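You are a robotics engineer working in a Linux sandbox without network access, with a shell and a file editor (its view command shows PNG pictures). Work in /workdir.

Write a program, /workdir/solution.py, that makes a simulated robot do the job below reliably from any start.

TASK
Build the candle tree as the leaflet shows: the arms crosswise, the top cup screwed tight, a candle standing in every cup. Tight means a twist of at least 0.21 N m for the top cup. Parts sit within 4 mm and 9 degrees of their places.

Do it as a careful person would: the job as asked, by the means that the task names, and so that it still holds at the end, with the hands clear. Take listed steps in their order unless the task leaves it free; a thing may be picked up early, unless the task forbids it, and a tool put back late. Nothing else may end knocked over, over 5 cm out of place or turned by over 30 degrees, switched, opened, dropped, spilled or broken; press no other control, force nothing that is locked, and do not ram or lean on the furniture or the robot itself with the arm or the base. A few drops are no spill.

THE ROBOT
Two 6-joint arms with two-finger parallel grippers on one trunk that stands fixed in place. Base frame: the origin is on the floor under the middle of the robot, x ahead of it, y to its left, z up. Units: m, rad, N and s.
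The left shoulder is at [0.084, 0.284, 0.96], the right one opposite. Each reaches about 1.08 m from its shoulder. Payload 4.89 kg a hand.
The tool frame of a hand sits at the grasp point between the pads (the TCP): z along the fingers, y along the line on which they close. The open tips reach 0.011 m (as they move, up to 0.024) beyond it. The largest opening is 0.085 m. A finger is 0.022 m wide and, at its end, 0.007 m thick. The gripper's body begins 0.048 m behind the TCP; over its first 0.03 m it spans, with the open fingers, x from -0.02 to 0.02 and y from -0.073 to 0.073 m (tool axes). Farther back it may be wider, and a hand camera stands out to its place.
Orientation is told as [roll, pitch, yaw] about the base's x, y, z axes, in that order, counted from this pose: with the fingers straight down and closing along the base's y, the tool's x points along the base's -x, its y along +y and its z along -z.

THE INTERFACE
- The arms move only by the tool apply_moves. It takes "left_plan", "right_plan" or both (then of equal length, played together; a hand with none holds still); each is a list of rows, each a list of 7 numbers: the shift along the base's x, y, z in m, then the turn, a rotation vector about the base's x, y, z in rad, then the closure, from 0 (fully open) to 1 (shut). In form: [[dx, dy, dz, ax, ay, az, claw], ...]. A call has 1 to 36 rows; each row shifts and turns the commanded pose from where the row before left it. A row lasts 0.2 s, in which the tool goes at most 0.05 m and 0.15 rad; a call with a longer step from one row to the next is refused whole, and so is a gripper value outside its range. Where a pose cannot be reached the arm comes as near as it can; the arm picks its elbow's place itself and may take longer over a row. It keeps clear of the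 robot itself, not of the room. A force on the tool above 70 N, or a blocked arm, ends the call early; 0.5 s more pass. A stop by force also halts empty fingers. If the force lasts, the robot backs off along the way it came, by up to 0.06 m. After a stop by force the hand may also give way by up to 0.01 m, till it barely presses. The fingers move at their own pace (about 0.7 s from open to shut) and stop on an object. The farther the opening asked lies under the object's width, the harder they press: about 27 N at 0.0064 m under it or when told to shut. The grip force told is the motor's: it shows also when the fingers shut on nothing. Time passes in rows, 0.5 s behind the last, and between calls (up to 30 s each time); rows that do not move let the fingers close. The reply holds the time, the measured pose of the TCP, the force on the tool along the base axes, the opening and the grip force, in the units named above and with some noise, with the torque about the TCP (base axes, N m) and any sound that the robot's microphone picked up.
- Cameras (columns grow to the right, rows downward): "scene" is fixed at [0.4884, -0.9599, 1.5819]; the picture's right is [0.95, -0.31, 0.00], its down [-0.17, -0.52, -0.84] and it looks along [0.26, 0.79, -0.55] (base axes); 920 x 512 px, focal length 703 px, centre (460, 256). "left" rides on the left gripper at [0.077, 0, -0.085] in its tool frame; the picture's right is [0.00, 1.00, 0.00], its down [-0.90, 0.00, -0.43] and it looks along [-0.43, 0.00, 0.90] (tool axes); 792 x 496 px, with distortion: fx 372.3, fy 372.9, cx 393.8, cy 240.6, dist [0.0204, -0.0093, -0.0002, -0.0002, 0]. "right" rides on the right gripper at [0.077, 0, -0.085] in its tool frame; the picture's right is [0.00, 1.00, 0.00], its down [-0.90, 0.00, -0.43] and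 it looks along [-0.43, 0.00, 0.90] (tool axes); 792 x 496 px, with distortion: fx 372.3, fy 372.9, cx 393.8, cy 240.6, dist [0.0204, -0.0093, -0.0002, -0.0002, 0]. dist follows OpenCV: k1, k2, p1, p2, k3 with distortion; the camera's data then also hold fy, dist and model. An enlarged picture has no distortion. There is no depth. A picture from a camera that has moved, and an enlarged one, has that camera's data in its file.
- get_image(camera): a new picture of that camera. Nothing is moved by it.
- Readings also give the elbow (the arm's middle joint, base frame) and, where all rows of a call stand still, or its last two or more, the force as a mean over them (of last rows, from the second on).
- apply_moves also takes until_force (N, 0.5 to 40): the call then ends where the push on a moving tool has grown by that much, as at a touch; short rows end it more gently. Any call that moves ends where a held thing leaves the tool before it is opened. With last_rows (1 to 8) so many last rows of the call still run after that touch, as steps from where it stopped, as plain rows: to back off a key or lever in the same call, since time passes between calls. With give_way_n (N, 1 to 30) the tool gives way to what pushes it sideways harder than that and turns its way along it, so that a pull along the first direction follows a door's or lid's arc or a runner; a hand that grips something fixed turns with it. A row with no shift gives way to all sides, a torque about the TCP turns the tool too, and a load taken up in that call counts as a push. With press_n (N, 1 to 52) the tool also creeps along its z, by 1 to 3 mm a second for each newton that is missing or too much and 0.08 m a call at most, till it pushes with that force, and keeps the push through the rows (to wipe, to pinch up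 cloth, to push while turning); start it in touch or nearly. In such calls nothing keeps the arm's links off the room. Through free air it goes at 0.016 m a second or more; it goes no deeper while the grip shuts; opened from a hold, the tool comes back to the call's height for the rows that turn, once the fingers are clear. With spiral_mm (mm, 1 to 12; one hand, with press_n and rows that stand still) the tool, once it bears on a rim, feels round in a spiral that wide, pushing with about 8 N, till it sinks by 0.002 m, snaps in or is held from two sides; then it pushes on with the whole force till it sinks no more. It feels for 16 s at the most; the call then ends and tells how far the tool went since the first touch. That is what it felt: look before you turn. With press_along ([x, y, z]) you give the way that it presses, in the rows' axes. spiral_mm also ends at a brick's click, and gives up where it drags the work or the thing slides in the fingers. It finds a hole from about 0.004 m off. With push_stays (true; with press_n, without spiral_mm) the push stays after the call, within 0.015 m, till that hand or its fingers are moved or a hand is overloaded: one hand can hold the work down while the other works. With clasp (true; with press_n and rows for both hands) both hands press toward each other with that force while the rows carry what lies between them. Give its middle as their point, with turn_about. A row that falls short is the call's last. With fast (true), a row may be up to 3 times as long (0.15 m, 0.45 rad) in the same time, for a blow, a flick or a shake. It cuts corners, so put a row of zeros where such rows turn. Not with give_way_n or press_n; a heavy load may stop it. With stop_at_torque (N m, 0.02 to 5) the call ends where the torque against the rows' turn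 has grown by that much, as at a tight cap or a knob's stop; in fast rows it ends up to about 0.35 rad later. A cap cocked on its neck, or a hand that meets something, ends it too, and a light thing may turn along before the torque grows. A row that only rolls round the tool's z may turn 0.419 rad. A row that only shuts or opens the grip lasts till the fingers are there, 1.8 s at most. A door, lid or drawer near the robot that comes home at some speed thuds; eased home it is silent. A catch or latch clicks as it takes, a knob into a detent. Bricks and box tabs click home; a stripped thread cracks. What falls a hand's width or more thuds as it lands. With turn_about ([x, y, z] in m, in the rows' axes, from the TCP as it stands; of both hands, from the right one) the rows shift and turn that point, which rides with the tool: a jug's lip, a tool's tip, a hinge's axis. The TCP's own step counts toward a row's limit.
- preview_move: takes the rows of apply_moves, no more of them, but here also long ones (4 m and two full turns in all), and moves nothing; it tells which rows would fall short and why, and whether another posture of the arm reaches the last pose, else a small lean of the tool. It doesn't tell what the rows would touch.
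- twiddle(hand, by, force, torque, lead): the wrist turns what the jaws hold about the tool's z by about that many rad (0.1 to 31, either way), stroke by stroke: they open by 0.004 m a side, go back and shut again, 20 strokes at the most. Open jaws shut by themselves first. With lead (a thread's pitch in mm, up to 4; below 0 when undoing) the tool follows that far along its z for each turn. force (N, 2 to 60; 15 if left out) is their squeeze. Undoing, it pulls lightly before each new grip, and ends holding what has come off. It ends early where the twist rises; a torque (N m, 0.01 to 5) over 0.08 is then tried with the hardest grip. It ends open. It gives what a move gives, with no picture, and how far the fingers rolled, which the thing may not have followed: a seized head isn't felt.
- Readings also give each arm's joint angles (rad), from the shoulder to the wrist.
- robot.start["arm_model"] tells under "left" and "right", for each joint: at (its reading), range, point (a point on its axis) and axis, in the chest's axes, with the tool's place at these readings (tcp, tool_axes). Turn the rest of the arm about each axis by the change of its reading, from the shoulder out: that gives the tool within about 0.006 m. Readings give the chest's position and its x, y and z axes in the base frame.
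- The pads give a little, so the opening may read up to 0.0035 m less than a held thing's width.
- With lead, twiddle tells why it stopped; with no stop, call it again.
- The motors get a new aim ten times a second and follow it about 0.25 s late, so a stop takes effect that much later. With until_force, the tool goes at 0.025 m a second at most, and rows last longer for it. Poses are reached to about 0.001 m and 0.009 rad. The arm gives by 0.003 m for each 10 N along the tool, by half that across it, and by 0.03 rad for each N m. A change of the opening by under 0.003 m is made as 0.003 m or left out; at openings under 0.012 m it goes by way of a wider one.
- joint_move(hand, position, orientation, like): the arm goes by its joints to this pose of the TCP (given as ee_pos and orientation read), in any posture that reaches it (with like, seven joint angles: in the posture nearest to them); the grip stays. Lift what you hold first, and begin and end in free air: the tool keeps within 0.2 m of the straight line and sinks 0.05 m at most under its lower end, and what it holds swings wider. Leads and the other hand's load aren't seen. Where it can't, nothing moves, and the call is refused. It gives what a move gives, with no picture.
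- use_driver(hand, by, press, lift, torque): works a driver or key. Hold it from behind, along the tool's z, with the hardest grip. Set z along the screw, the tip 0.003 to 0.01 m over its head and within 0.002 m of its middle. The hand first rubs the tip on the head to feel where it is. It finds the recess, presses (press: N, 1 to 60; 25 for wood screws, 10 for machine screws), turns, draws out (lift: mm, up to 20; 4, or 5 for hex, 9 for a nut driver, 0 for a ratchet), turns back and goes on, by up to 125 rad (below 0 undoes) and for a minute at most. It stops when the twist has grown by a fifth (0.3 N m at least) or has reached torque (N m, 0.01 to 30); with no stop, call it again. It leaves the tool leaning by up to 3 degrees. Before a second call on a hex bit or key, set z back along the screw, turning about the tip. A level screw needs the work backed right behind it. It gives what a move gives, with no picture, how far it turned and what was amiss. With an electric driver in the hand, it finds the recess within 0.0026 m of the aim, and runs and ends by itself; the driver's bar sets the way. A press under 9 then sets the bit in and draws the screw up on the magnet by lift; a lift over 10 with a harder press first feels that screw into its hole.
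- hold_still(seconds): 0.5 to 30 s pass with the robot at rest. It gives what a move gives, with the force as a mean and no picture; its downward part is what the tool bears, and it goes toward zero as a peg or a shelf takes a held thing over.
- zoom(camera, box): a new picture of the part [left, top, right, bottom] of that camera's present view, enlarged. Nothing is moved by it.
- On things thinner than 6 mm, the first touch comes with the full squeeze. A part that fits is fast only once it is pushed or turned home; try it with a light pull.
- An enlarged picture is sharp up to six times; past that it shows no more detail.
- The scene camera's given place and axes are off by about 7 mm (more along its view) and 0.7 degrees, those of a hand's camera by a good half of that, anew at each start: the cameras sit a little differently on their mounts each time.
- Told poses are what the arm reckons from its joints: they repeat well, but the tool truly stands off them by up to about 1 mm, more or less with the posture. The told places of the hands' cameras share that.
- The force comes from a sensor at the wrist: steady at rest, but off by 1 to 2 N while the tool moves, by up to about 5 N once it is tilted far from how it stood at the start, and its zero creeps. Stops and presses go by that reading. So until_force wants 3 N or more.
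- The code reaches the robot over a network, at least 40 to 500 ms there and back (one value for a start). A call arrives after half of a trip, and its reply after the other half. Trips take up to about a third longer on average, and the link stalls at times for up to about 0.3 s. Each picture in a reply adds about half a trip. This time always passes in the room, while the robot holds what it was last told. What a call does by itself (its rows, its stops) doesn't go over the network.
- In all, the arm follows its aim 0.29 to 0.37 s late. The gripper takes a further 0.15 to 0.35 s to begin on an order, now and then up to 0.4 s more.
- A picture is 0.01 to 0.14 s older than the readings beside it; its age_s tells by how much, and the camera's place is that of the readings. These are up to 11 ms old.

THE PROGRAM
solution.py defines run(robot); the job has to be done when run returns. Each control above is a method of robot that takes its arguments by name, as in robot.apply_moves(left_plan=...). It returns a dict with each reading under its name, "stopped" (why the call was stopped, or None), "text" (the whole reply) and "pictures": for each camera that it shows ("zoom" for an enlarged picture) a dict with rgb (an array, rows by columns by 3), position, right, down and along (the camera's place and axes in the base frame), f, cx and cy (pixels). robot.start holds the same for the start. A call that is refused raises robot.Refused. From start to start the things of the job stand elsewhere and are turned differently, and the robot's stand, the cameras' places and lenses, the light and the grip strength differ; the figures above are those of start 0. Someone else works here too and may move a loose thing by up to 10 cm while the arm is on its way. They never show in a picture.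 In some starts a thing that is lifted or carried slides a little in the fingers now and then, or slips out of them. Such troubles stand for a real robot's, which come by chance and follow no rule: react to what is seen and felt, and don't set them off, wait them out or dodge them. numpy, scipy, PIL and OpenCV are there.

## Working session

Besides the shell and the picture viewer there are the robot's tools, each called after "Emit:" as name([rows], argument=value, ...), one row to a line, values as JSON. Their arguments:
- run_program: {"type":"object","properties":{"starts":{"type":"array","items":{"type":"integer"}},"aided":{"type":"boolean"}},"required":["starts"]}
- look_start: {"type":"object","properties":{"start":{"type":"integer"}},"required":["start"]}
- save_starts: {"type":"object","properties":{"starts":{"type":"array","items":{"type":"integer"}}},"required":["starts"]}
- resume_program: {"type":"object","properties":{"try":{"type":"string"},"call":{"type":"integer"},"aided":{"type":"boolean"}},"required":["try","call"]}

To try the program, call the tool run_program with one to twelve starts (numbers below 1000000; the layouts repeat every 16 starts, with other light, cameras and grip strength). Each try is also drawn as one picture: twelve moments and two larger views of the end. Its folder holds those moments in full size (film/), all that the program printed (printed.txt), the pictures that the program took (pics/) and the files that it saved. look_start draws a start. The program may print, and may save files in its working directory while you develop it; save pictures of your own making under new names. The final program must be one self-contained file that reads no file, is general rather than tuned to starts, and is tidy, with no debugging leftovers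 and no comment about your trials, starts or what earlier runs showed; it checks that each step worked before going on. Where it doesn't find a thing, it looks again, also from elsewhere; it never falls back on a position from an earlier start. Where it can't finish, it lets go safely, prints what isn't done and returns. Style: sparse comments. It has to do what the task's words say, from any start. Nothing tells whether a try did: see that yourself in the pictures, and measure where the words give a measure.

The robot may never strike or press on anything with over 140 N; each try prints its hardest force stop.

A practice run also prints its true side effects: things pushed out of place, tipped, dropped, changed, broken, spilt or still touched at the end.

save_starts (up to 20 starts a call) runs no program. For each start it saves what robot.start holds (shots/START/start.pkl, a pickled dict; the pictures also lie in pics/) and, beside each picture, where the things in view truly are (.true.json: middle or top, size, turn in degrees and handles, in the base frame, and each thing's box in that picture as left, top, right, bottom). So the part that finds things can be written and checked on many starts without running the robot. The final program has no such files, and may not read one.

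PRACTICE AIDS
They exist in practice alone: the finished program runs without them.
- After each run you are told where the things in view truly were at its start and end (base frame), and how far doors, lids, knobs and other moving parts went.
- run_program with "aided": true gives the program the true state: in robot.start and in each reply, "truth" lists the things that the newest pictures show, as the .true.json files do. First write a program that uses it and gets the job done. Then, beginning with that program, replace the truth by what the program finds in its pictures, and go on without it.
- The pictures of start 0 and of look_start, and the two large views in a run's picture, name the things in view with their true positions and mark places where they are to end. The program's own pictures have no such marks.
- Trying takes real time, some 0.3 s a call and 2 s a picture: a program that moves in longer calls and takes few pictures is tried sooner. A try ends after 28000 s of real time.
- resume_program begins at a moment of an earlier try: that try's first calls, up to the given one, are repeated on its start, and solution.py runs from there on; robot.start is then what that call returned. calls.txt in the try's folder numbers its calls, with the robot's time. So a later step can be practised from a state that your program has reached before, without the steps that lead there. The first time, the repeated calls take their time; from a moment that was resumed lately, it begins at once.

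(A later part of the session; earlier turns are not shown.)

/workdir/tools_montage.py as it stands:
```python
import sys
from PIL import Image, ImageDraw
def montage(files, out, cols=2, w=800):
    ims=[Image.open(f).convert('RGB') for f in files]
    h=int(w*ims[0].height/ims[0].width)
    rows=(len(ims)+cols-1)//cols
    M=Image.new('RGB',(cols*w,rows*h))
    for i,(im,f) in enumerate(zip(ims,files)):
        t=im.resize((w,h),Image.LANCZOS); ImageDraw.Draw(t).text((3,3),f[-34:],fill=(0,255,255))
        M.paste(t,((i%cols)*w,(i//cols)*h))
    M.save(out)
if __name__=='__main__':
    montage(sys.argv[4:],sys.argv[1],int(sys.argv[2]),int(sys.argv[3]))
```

```bash
cd /workdir && cat dev/p1_geometry.py dev/p2_hand.py dev/log.py
```

```text
"""Builds the candle tree: bead, long arm, bead, medium arm, bead, short arm, top cup, seven candles."""
import itertools

import cv2
import numpy as np
from scipy.spatial.transform import Rotation

X, Y, Z = np.eye(3)
DEG = np.pi / 180

# Sizes of the parts. Each part's origin is the middle of its underside, an arm runs along its x.
DOME, SQUARE_TOP, ROD_TOP = 0.032, 0.147, 0.165
BEAD_HEIGHT, BEAD_RADIUS = 0.028, 0.0165
ARM_THICK, CUP_RIM = 0.012, 0.027
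SPAN = {'long arm': 0.115, 'medium arm': 0.088, 'short arm': 0.060}
TOP_CUP_HEIGHT, TOP_CUP_FLOOR = 0.035, 0.020
CANDLE_HEIGHT, RACK_FLOOR, RACK_TOP = 0.084, 0.006, 0.022
STACK = ['bead', 'long arm', 'bead', 'medium arm', 'bead', 'short arm']


class Trouble(Exception):
    """A step did not work; it may be tried again after a new look."""


def unit(v):
    return v / np.linalg.norm(v, axis=-1, keepdims=True)


def frame(p=(0, 0, 0), turn=(0, 0, 0)):
    """Poses as 4 x 4 matrices, from places and rotation vectors (one or many)."""
    p, turn = np.broadcast_arrays(np.asarray(p, float), np.asarray(turn, float))
    T = np.zeros(p.shape[:-1] + (4, 4))
    T[..., :3, :3] = Rotation.from_rotvec(turn.reshape(-1, 3).copy()).as_matrix().reshape(p.shape[:-1] + (3, 3))
    T[..., :3, 3] = p
    T[..., 3, 3] = 1
    return T


def spin(angle):
    return frame(turn=np.multiply.outer(angle, Z))


def raised(T, height):
    return frame(np.multiply.outer(height, Z)) @ T


def apply(T, points):
    return points @ np.swapaxes(T[..., :3, :3], -1, -2) + T[..., None, :3, 3]


def turn_between(A, B):
    return Rotation.from_matrix(B[:3, :3] @ A[:3, :3].T).as_rotvec()


def heading(T):
    return np.arctan2(T[1, 0], T[0, 0])


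def lean(T):
    return np.arccos(np.clip(T[2, 2], -1, 1))


def flat_distance(A, B):
    return np.linalg.norm(A[..., :2, 3] - B[..., :2, 3], axis=-1)


def pointing(p, yaw=0.0, tilt=0.0):
    """Tool pose with the fingers leaning from straight down toward yaw."""
    return frame(p) @ spin(yaw) @ frame(turn=np.multiply.outer(np.pi - np.asarray(tilt), Y))


def block(x, low, high, half_x=0.0, half_y=0.0, radius=0.0):
    return frame([x, 0, (low + high) / 2]), np.array([half_x, half_y, (high - low) / 2, radius])


def arm_blocks(span):
    return [block(0, 0, ARM_THICK, span, 0.011), block(0, 0, ARM_THICK, 0.011, 0, 0.014),
            block(span, 0, CUP_RIM, radius=0.014), block(-span, 0, CUP_RIM, radius=0.014)]


BLOCKS = {
    'foot': [block(0, 0, 0.02, radius=0.06), block(0, 0, 0.026, radius=0.03), block(0, 0, ROD_TOP, radius=0.005)],
    'bead': [block(0, 0.005, 0.023, radius=BEAD_RADIUS), block(0, 0, BEAD_HEIGHT, radius=0.011)],
    'top cup': [block(0, 0, TOP_CUP_HEIGHT, radius=0.016)],
    'candle': [block(0, 0, 0.078, radius=0.01), block(0, 0, 0.092, radius=0.003)],
    'rack': [block(0, 0, RACK_TOP, 0.112, 0.056)],
    'leaflet': [(frame(turn=-27 * DEG * X) @ frame([0, 0.05, 0.15]), np.array([0.213, 0.053, 0.153, 0]))],
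    **{kind: arm_blocks(span) for kind, span in SPAN.items()},
}


class Thing:
    def __init__(self, kind, T):
        self.kind, self.T = kind, T
        self.seat = None  # pose on the foot, once the part is fitted

    @property
    def middle(self):
        return (self.T @ BLOCKS[self.kind][0][0])[:3, 3]

    def solids(self):
        return [(self.T @ T, size) for T, size in BLOCKS[self.kind]]


def solids_of(things):
    return [solid for thing in things for solid in thing.solids()]


def distance_to(solids, points, limit=0.1):
    """Signed distance from points to the nearest solid, up to the limit."""
    flat = points.reshape(-1, 3)
    best = np.full(len(flat), limit)
    for T, size in solids:
        q = np.abs(flat @ T[:3, :3] - T[:3, 3] @ T[:3, :3]) - size[:3]
        near = np.flatnonzero(np.maximum(np.maximum(q[:, 0], q[:, 1]) - size[3], q[:, 2]) < best)
        x, y, z = q[near].T
        side = np.hypot(np.maximum(x, 0), np.maximum(y, 0)) + np.minimum(np.maximum(x, y), 0) - size[3]
        d = np.hypot(np.maximum(side, 0), np.maximum(z, 0)) + np.minimum(np.maximum(side, z), 0)
        best[near] = np.minimum(best[near], d)
    return best.reshape(points.shape[:-1])


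def part_balls(kind):
    """Balls (x, y, z, radius) that cover a part."""
    if kind in SPAN:
        span = SPAN[kind]
        return np.array([[x, 0, 0.01, 0.014] for x in np.linspace(-span, span, 15)]
                        + [[x, 0, 0.014, 0.018] for x in (-span, span)])
    if kind == 'foot':
        return np.array([[r * np.cos(a), r * np.sin(a), 0.011, 0.011] for r in (0.025, 0.05) for a in np.arange(16) * np.pi / 8])
    if kind == 'candle':
        return np.array([[0, 0, z, 0.012] for z in np.linspace(0.008, 0.078, 7)])
    return np.array([[0, 0, 0.014, 0.017] if kind == 'bead' else [0, 0, 0.0175, 0.022]])


UPPER_ARM, FOREARM, WRIST_SIDE, WRIST_LINK, HAND_LENGTH = 0.425, 0.392, 0.134, 0.1, 0.242
FULL_GAP, MAX_ROLL = 0.085, 2.88


def tip_reach(gap):
    return np.sqrt(0.0567 ** 2 - (gap / 2 - 0.0054) ** 2) - 0.0327


def finger_balls(gap):
    y, tip = gap / 2, tip_reach(gap)
    one = [[x, y + 0.0035, tip - z, 0.004] for x in (-0.0075, 0, 0.0075) for z in (0.0038, 0.012, 0.022, 0.033)]
    one += [[x, y + 0.008, tip - z, 0.0065] for x in (-0.003, 0.003) for z in (0.013, 0.024)]
    one += [[x, y + out, tip - 0.046, 0.011] for x in (-0.009, 0.009) for out in (0.009, 0.02)]
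    knuckle, joint = np.array([0, y + 0.022, tip - 0.046]), np.array([0, 0.055 + y / 5, -0.066 - y / 2])
    one += [[*(knuckle + share * (joint - knuckle)), 0.015] for share in (0.35, 0.7, 1)]
    return np.array(one + [[x, -y, z, r] for x, y, z, r in one])


BODY_BALLS = np.array(
    [[x, y, -0.056, 0.008] for x in (-0.012, 0, 0.012) for y in (-0.014, 0, 0.014)]
    + [[0, y, z, 0.021] for y in (-0.022, 0, 0.022) for z in (-0.072, -0.088)]
    + [[0.031 * np.cos(a), 0.031 * np.sin(a), -0.104, 0.01] for a in np.arange(12) * np.pi / 6]
    + [[0, 0, z, 0.046] for z in (-0.13, -0.155, -0.18)] + [[0, 0, z, 0.055] for z in (-0.21, -0.24, -0.27)]
    + [[x, y, z, 0.008] for y in (-0.008, 0.008) for x, z in ((0.091, -0.1), (0.075, -0.108), (0.071, -0.094), (0.087, -0.086))]
    + [[0.081, 0, -0.097, 0.016], [0.055, 0, -0.114, 0.012]]
    + [[-0.047, y, z, 0.008] for y in (-0.009, 0, 0.009) for z in (-0.085, -0.097, -0.109)] + [[-0.037, 0, -0.088, 0.011]])


class Hand:
    def __init__(self, robot, name):
        self.robot, self.name = robot, name
        self.side = 1 if name == 'left' else -1
        self.state = robot.start
        self.shoulder = np.add(robot.start['arm_model'][name]['point'][0], robot.start['chest position'])
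        self.aim = self.pose
        self.claw = 1 - min(self.gap / FULL_GAP, 1)
        self.held = self.grip = None  # the part, and its pose in the tool's frame
        self.mount = np.eye(4)  # correction of the camera's told pose
        self.home = pointing([0.42, 0.42 * self.side, 1.05])

    def read(self, key):
        return np.asarray(self.state[f'{self.name}_{key}'], float)

    @property
    def pose(self):
        return frame(self.read('ee_pos'), Rotation.from_euler('xyz', self.read('orientation')).as_rotvec()) @ pointing([0, 0, 0])

    @property
    def gap(self):
        return float(self.read('finger_gap'))

    def wrist(self, tcp, z):
        """Wrist centre, the arm plane's normal and the direction of the wrist's last link."""
        centre = tcp - HAND_LENGTH * z
        d = centre - self.shoulder
        swing = np.arctan2(d[:, 1], d[:, 0]) + self.side * np.arcsin(np.minimum(WRIST_SIDE / np.hypot(d[:, 0], d[:, 1]), 1))
        normal = np.stack([-np.sin(swing), np.cos(swing), 0 * swing], 1)
        return centre, normal, unit(np.cross(z, normal))

    def posture(self, T):
        """For tool poses: the spare reach, the wrist's roll and balls that cover the arm."""
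        z = T[:, :3, 2]
        centre, normal, link = self.wrist(T[:, :3, 3], z)
        roll = np.arctan2((np.cross(link, T[:, :3, 0]) * z).sum(1), -(link * T[:, :3, 0]).sum(1))
        inner = centre - WRIST_LINK * link
        end = inner + self.side * WRIST_SIDE * normal
        length = np.linalg.norm(end - self.shoulder, axis=1, keepdims=True)
        along = (end - self.shoulder) / length
        part = (length ** 2 + UPPER_ARM ** 2 - FOREARM ** 2) / (2 * length)
        elbow = self.shoulder + part * along + np.sqrt(np.maximum(UPPER_ARM ** 2 - part ** 2, 0)) * np.cross(along, normal)
        balls = [inner + s * link for s in (-0.025, 0, 0.035, 0.07)]
        balls += [inner + s * self.side * normal for s in (0.04, 0.08, 0.12, 0.16)]
        balls += [end + s * (elbow - end) for s in np.linspace(0.1, 0.8, 7)]
        spare = np.minimum(UPPER_ARM + FOREARM - 0.004 - length[:, 0], length[:, 0] - 0.3)
        spare[(np.abs(roll) > MAX_ROLL) | (np.abs((z * normal).sum(1)) > 0.85)] = -1
        return spare, roll, np.stack(balls, 1)

    def room(self, T, gap, solids, table, load=None):
        """For tool poses: spare reach, and clearance of the fingers (with the load) and of the rest."""
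        spare, _, links = self.posture(T)
        fingers, body = np.full((2, len(T)), -1.0)
        ok = spare > 0
        if ok.any():
            balls = finger_balls(gap) if load is None else np.vstack([finger_balls(gap), load])
            fingers[ok] = (distance_to(solids, apply(T[ok], balls[:, :3])) - balls[:, 3]).min(1)
            points = np.concatenate([apply(T[ok], BODY_BALLS[:, :3]), links[ok]], 1)
            radii = np.r_[BODY_BALLS[:, 3], np.full(links.shape[1], 0.056)]
            body[ok] = (np.minimum(distance_to(solids, points), points[..., 2] - table) - radii).min(1)
        return spare, fingers, body

    def between(self, A, B, step=0.02):
        """Poses on the straight way from A to B, with the wrist rolling inside its range."""
        rolls = self.posture(np.array([A, B]))[1]
        turn = abs(rolls[1] - rolls[0]) + np.linalg.norm(A[:3, 2] - B[:3, 2])
        count = int(max(np.linalg.norm(B[:3, 3] - A[:3, 3]) / step, turn / 0.1)) + 1
        s = np.linspace(0, 1, count + 1)[1:, None]
        T = frame(A[:3, 3] + s * (B[:3, 3] - A[:3, 3]))
        z = unit(A[:3, 2] + s * (B[:3, 2] - A[:3, 2]))
        link = self.wrist(T[:, :3, 3], z)[2]
        roll = rolls[0] + s * (rolls[1] - rolls[0])
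        x = np.sin(roll) * np.cross(z, link) - np.cos(roll) * link
        T[:, :3, :3] = np.stack([x, np.cross(z, x), z], 2)
        return T

    def call(self, control, **options):
        self.state = getattr(self.robot, control)(**options)
        log(self, control, options)
        return self.state['stopped']

    def follow(self, poses, **options):
        """Moves through the poses; returns why it stopped early, if it did."""
        rows = []
        for T in poses:
            shift, turn = T[:3, 3] - self.aim[:3, 3], turn_between(self.aim, T)
            count = int(max(np.linalg.norm(shift) / 0.045, np.linalg.norm(turn) / 0.14)) + 1
            rows += [[*(shift / count).tolist(), *(turn / count).tolist(), float(self.claw)]] * count
            self.aim = T
        for first in range(0, len(rows), 36):
            stopped = self.call('apply_moves', **{f'{self.name}_plan': rows[first:first + 36]}, **options)
            if stopped:
                self.aim = self.pose
                return stopped
        return None

    def slide(self, goal, step=0.02, **options):
        return self.follow(self.between(self.aim, goal, step), **options)

    def open(self, gap):
        self.claw = 1 - gap / FULL_GAP
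        self.follow([self.aim])


def log(hand, control, options):
    s = hand.state
    extra = [l[:260] for l in s['text'].split('\n') if not l.startswith(('time', 'left', 'right', 'chest'))]
    opt = {k: v for k, v in options.items() if not k.endswith('_plan') and k != 'hand'}
    n = len(options.get(hand.name + '_plan', []))
    err = (hand.pose[:3, 3] - hand.aim[:3, 3]) * 1000
    print(f"    t={s['time']} {hand.name} {control[:5]} n={n} {opt} p={hand.read('ee_pos')} e={np.round(err, 1)} F={hand.read('force')} M={hand.read('ft_torque')} gap={hand.gap} {extra or ''}")
```

```bash
cd /workdir && cat dev/t_phys.py && cat dev/t_survey.py && ls runs/011_start0 runs/011_start0/pics
```

```text
def truth(robot):
    out = {}
    for cam in ('scene', 'left', 'right'):
        for t in robot.get_image(camera=cam).get('truth', []):
            out[t['name'], tuple(t['centre'])] = t
    return list(out.values())


def run(robot):
    L, R = Hand(robot, 'left'), Hand(robot, 'right')
    for h in (L, R): h.slide(h.home, 0.04)
    names = {'candle tree foot': 'foot', 'birch bead': 'bead', 'beeswax candle': 'candle'}
    things = []
    for t in truth(robot):
        k = names.get(t['name'], t['name'])
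        T = frame([*t['centre'][:2], t['foot_top_z'][0]], t['yaw'] * DEG * Z)
        if k == 'leaflet': T = T @ frame([0, -0.0965, 0])
        things.append(Thing(k, T))
    foot = [t for t in things if t.kind == 'foot'][0]
    def transfer(h, th, grips, goals, depth, gap, screw=False):
        solids = solids_of([t for t in things if t is not th])
        best = None
        def rate(T, hs):
            P = raised(T[:, None], np.array(hs)[None]).reshape(-1, 4, 4)
            sp, f, b = [a.reshape(len(T), -1).min(1) for a in h.room(P, gap, solids, 0.74)]
            roll = h.posture(T)[1]
            return np.where((sp > 0) & (f > -0.001) & (b > 0), np.minimum(b, 0.02) + np.minimum(sp, 0.02) / 2 - 0.002 * np.abs(roll), -1)
        turns = spin(np.arange(24) * np.pi / 12 if th.kind not in SPAN else np.array([0, np.pi]))
        for G in grips:
            A = th.T @ turns @ G; B = np.concatenate([g @ turns @ G for g in goals])
            a, b = rate(A, [0, 0.03, 0.06]), rate(B, np.linspace(0, depth, 6))
            s = min(a.max(), b.max())
            if best is None or s > best[0] + 0.002: best = s, A[a.argmax()], B[b.argmax()], G
        s, A, B, G = best
        print(th.kind, 'score', s, 'pick', np.round(A[:3, 3], 3), heading(A) / DEG, 'place', np.round(B[:3, 3], 3), heading(B) / DEG)
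        if s < -0.5: raise Trouble('no plan')
        def over(T):
            for z in (1.06, 1.03, 1.0, 0.98, 0.96):
                U = raised(T, z - T[2, 3])
                if h.posture(U[None])[0][0] > 0: break
            return U
        h.claw = 1 - gap / FULL_GAP
        h.follow([*h.between(h.aim, over(h.aim), 0.04), *h.between(over(h.aim), over(A), 0.04), *h.between(over(A), raised(A, 0.06), 0.04)])
        robot.get_image(camera=h.name)
        h.slide(A, 0.015); h.open(0)
        if h.follow([*h.between(h.aim, over(A), 0.03), *h.between(over(A), over(B), 0.03), *h.between(over(B), raised(B, depth), 0.03)]): raise Trouble('lost')
        robot.get_image(camera=h.name)
        h.slide(raised(B, -0.004), 0.005, until_force=4)
        print('   short of seat', (h.pose[2, 3] - B[2, 3]) * 1000)
        robot.get_image(camera=h.name)
        th.T = B @ np.linalg.inv(G)
        if screw: return
        h.open(gap); h.slide(raised(B, depth))
    height = DOME
    for i, kind in enumerate(STACK):
        th = [t for t in things if t.kind == kind and t.seat is None][0]
        th.seat = 1
        if kind == 'bead':
            grips = []
            for tilt in np.array([0, 24, 36, 40]) * DEG:
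                G = pointing([0, 0, 0], 0, tilt); x = 0.004 * np.sin(tilt)
                z = 0.0235 - (0.0125 - (0.011 - x) * np.sin(tilt)) / np.cos(tilt)
                grips.append(frame([0, 0, 0.014]) @ G @ frame([-x, 0, -z]))
        else:
            grips = [pointing([d, 0, 0.025]) for d in ([0.044] if kind == 'long arm' else [0])]
        goal = foot.T @ frame([0, 0, height], np.pi / 2 * Z * (i == 3))
        transfer(L, th, grips, [goal], ROD_TOP - height + 0.008, 0.05)
        height += BEAD_HEIGHT if kind == 'bead' else ARM_THICK
    L.slide(raised(L.aim, 0.04)); L.slide(L.home, 0.04)
    for t in truth(robot): print('   T', t['name'], t['centre'], t['yaw'], t['tilt'], t['foot_top_z'])
    th = [t for t in things if t.kind == 'top cup'][0]
    transfer(R, th, [pointing([0, 0, 0.027])], [foot.T @ frame([0, 0, height + 0.008])], 0.015, 0.05, True)
    for k in range(4):
        R.call('twiddle', hand='right', by=31, force=15, torque=0.3, lead=1.0)
        print(R.state['text'])
        for t in truth(robot):
            if 'cup' in t['name'] or 'foot' in t['name'] or 'short' in t['name']: print('   T', t)


def run(robot):
    L, R = Hand(robot, 'left'), Hand(robot, 'right')
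    tr = [t for t in robot.start['truth'] if 'foot' in t['name']]
    VIEWS = {'left': [(0.68, 0.48, 1.06, 0, -10), (0.84, 0.45, 1.03, 0, 5), (0.83, 0.17, 1.03, -20, 5), (0.70, 0.10, 1.05, -20, -10)],
             'right': [(0.68, -0.36, 1.06, 0, -10), (0.84, -0.33, 1.03, 0, 5), (0.78, -0.08, 1.04, 20, 0)]}
    for h in (R, L):
        h.claw = 0
        h.slide(h.home, 0.04)
    for h in (L, R):
        for x, y, z, yaw, tilt in VIEWS[h.name]:
            T = pointing([x, y, z], yaw * DEG, tilt * DEG)
            print('spare', h.posture(T[None])[:2])
            h.follow([*h.between(h.aim, T, 0.04), T])
            r = robot.get_image(camera=h.name)
            tr += [t for t in r['truth'] if 'foot' in t['name']]
        c = np.array(tr[0]['centre']); c[2] = 0.82
        toward = np.arctan2(c[1] - h.shoulder[1], c[0] - h.shoulder[0])
        for dyaw, tilt, dist in ((0, 25, 0.26), (-95, 0, 0.25), (95, 0, 0.25)):
            T = pointing([0, 0, 0], toward + dyaw * DEG, tilt * DEG)
            cam, along = T[:3, :3] @ [0.077, 0, -0.085], T[:3, :3] @ [-0.43, 0, 0.9]
            T[:3, 3] = c - dist * along - cam
            T[2, 3] = max(T[2, 3], 0.97)
            while h.posture(T[None])[0][0] < 0.002: T[:2, 3] -= 0.01 * unit(T[:2, 3] - h.shoulder[:2])
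            h.follow([*h.between(h.aim, T, 0.04), T])
            r = robot.get_image(camera=h.name)
        robot.zoom(camera=h.name, box=[198, 50, 594, 298])
        h.slide(h.home, 0.04)
    import json
    json.dump(r['truth'] + robot.get_image(camera='scene')['truth'], open('truth.json', 'w'))
runs/011_start0:
calls.txt
film
film.png
pics
printed.txt
solution.py
truth.json

runs/011_start0/pics:
000_left.json
000_left.png
000_right.json
000_right.png
000_scene.json
000_scene.png
005_left.json
005_left.png
007_left.json
007_left.png
009_left.json
009_left.png
012_left.json
012_left.png
014_left.json
014_left.png
017_left.json
017_left.png
020_left.json
020_left.png
021_zoom.json
021_zoom.png
025_right.json
025_right.png
027_right.json
027_right.png
029_right.json
029_right.png
032_right.json
032_right.png
035_right.json
035_right.png
038_right.json
038_right.png
039_zoom.json
039_zoom.png
042_scene.json
042_scene.png
```

```bash
cd /workdir && python3 tools_montage.py /tmp/m.png 3 660 runs/011_start0/pics/{005,007,009,012,014,017,020}_left.png runs/011_start0/pics/{025,027,029,032,035}_right.png; cat runs/011_start0/pics/005_left.json; cat runs/011_start0/truth.json | head -c 1500
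```

```text
{"position": [0.6191, 0.4799, 1.1564], "right": [-0.0027, 1.0, 0.0042], "down": [0.9639, 0.0015, 0.2663], "along": [0.2663, 0.0047, -0.9639], "f": 372.3, "cx": 393.8, "cy": 240.6, "fy": 372.9, "dist": [0.0204, -0.0093, -0.0002, -0.0002, 0], "model": "radial", "age_s": 0.036}[{"name": "candle tree foot", "centre": [0.77, 0.025, 0.822], "size": [0.12, 0.12, 0.165], "yaw": 0.0, "tilt": 0, "foot_top_z": [0.74, 0.905]}, {"name": "birch bead", "centre": [0.996, 0.038, 0.754], "size": [0.033, 0.031, 0.028], "yaw": -60.0, "tilt": 0, "foot_top_z": [0.74, 0.768]}, {"name": "long arm", "centre": [0.744, 0.399, 0.753], "size": [0.258, 0.028, 0.027], "yaw": -84.0, "tilt": 0, "foot_top_z": [0.74, 0.767]}, {"name": "birch bead", "centre": [1.03, 0.48, 0.754], "size": [0.033, 0.031, 0.028], "yaw": -18.0, "tilt": 0, "foot_top_z": [0.74, 0.768]}, {"name": "medium arm", "centre": [0.933, 0.533, 0.753], "size": [0.204, 0.028, 0.027], "yaw": -119.0, "tilt": 0, "foot_top_z": [0.74, 0.767]}, {"name": "birch bead", "centre": [0.846, 0.332, 0.754], "size": [0.033, 0.031, 0.028], "yaw": -171.0, "tilt": 0, "foot_top_z": [0.74, 0.768]}, {"name": "short arm", "centre": [0.937, 0.237, 0.753], "size": [0.148, 0.028, 0.027], "yaw": 30.0, "tilt": 0, "foot_top_z": [0.74, 0.767]}, {"name": "beeswax candle", "centre": [0.852, -0.136, 0.788], "size": [0.02, 0.02, 0.084], "yaw": -90.0, "tilt": 0, "foot_top_z": [0.746, 0.83]}, {"name": "beeswax candle", "centre": [0.852, -0.192, 0.788], "size": [0.02, 0.02, 0.084], "yaw": -90.0, "tilt": 0, "foot_top_z": [0.746, 0.83]}, {"name": "beeswax candle", "centre": [0.852, -0.248, 0.788], "size": [0.02, 0.02, 0.084], "yaw": -90.0, "tilt": 0, "foot_top_z": [0.746, 0.83]}, {"name": "beeswax candle", "centre": [0.852, -0.304, 0.788], "size": [0.0
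```

View /tmp/m.png

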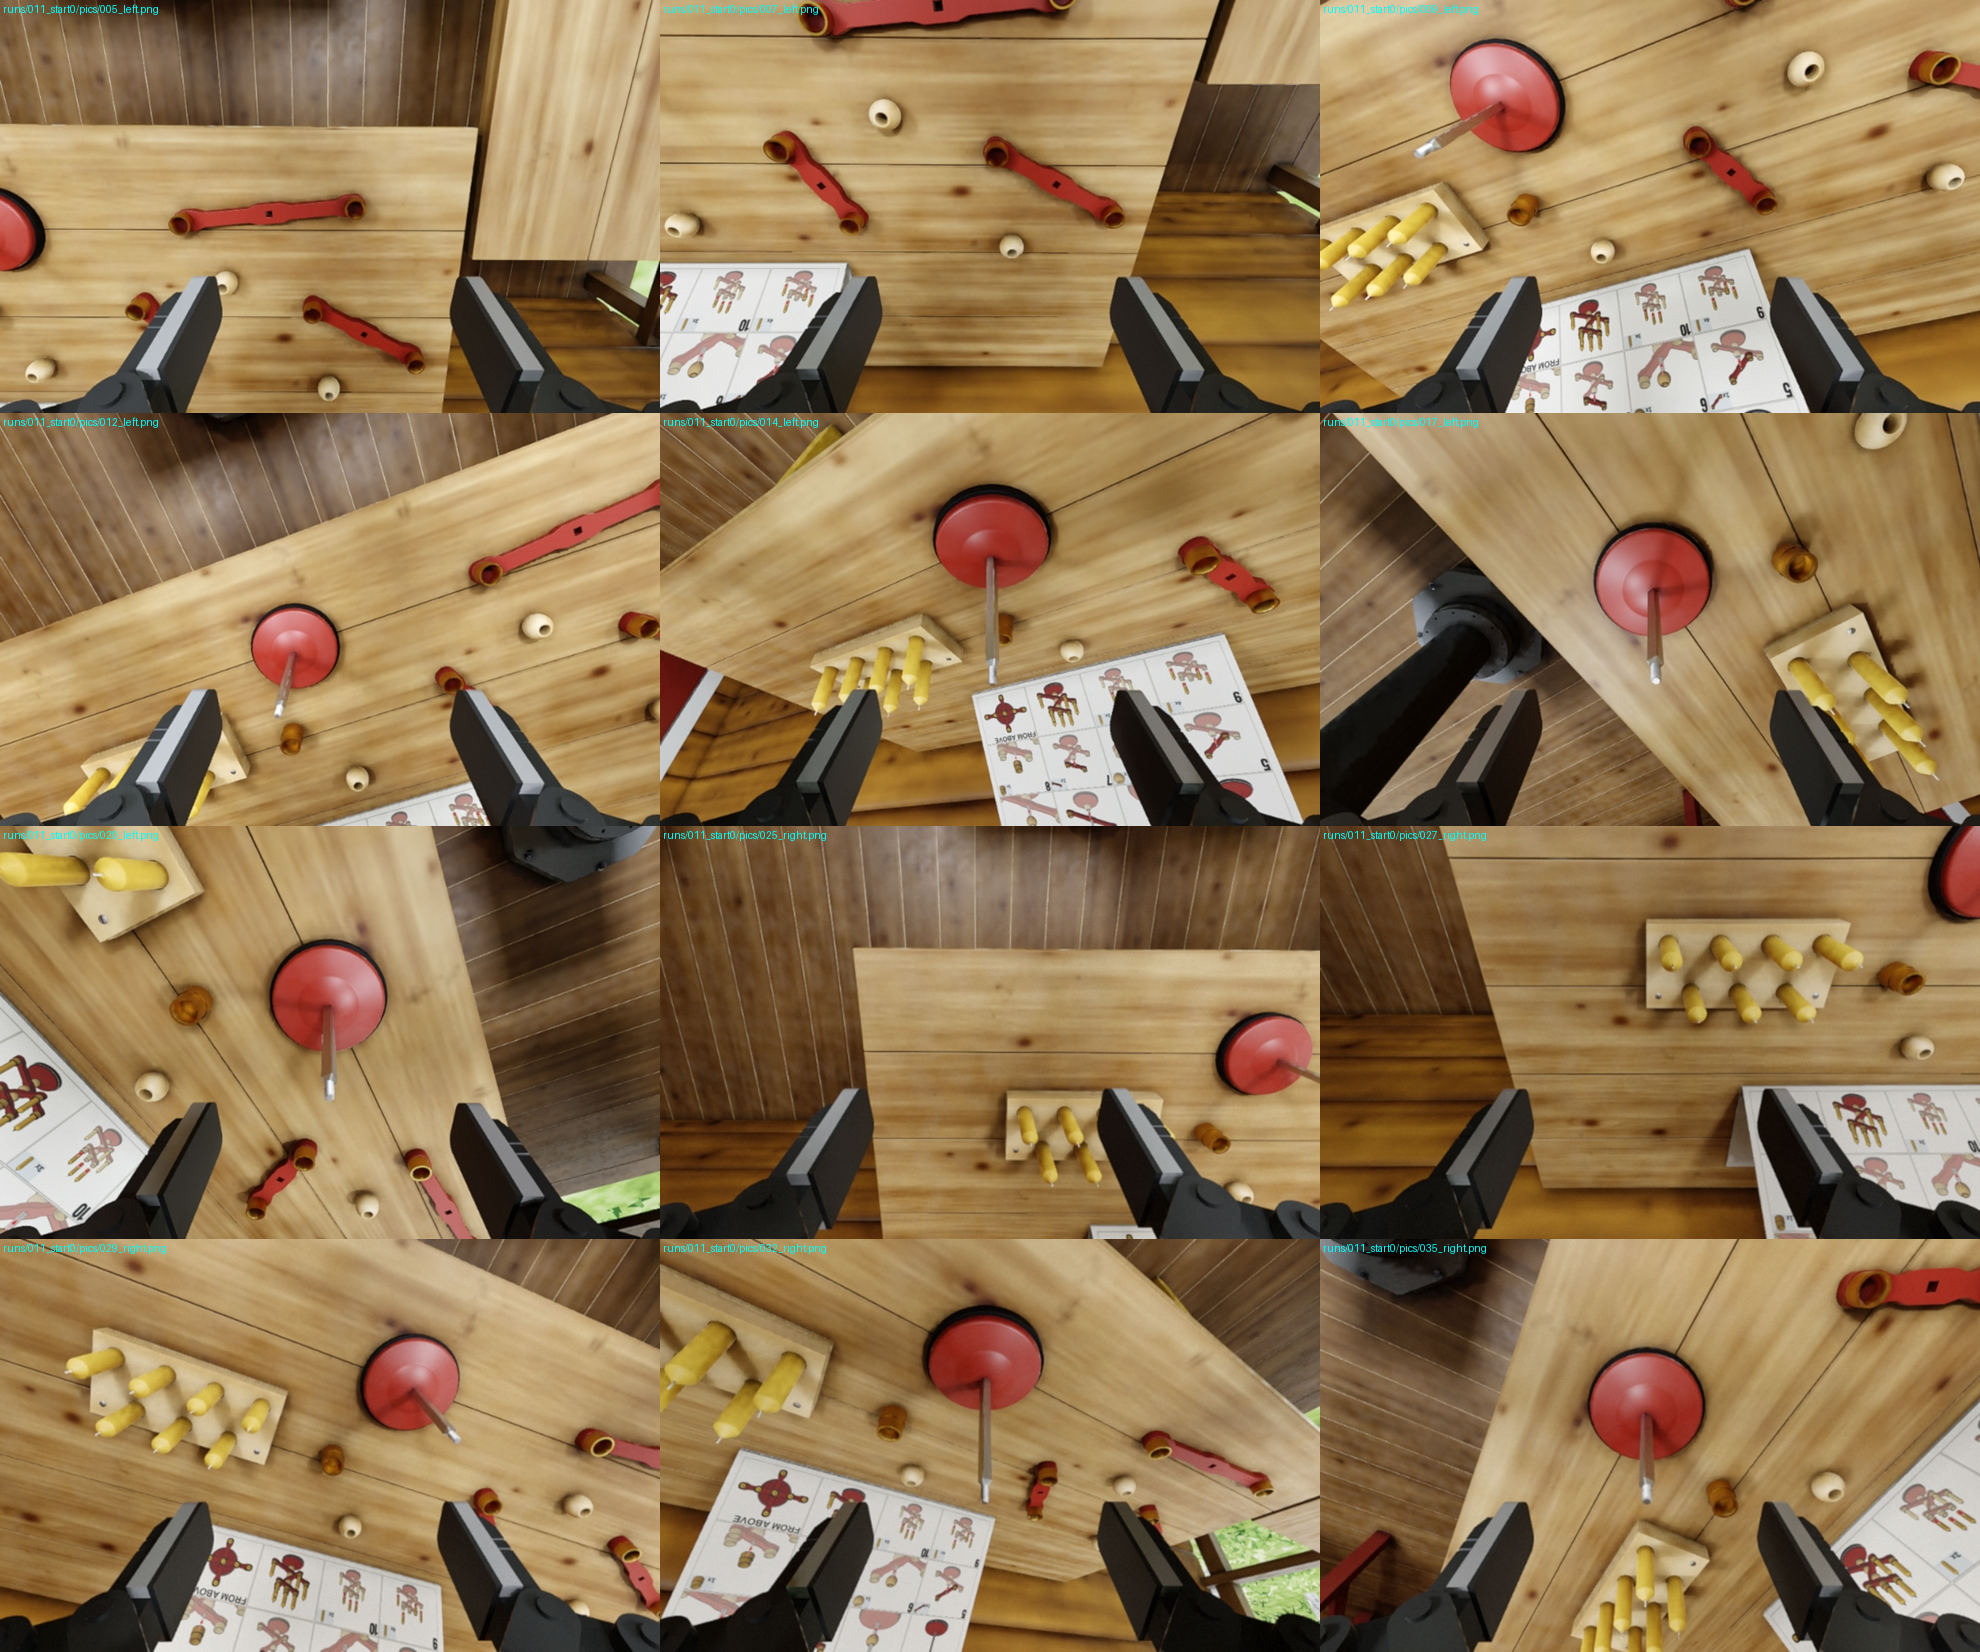

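```bash
cd /workdir && python3 - <<'E'
import glob,os
fs=[]
for s in range(12):
    f=sorted(glob.glob(f'runs/011_start{s}/pics/*_left.png'))
    fs.append(f[3])
os.system('python3 tools_montage.py /tmp/m.png 3 660 '+' '.join(fs))
E
```

```text
(no output)
```

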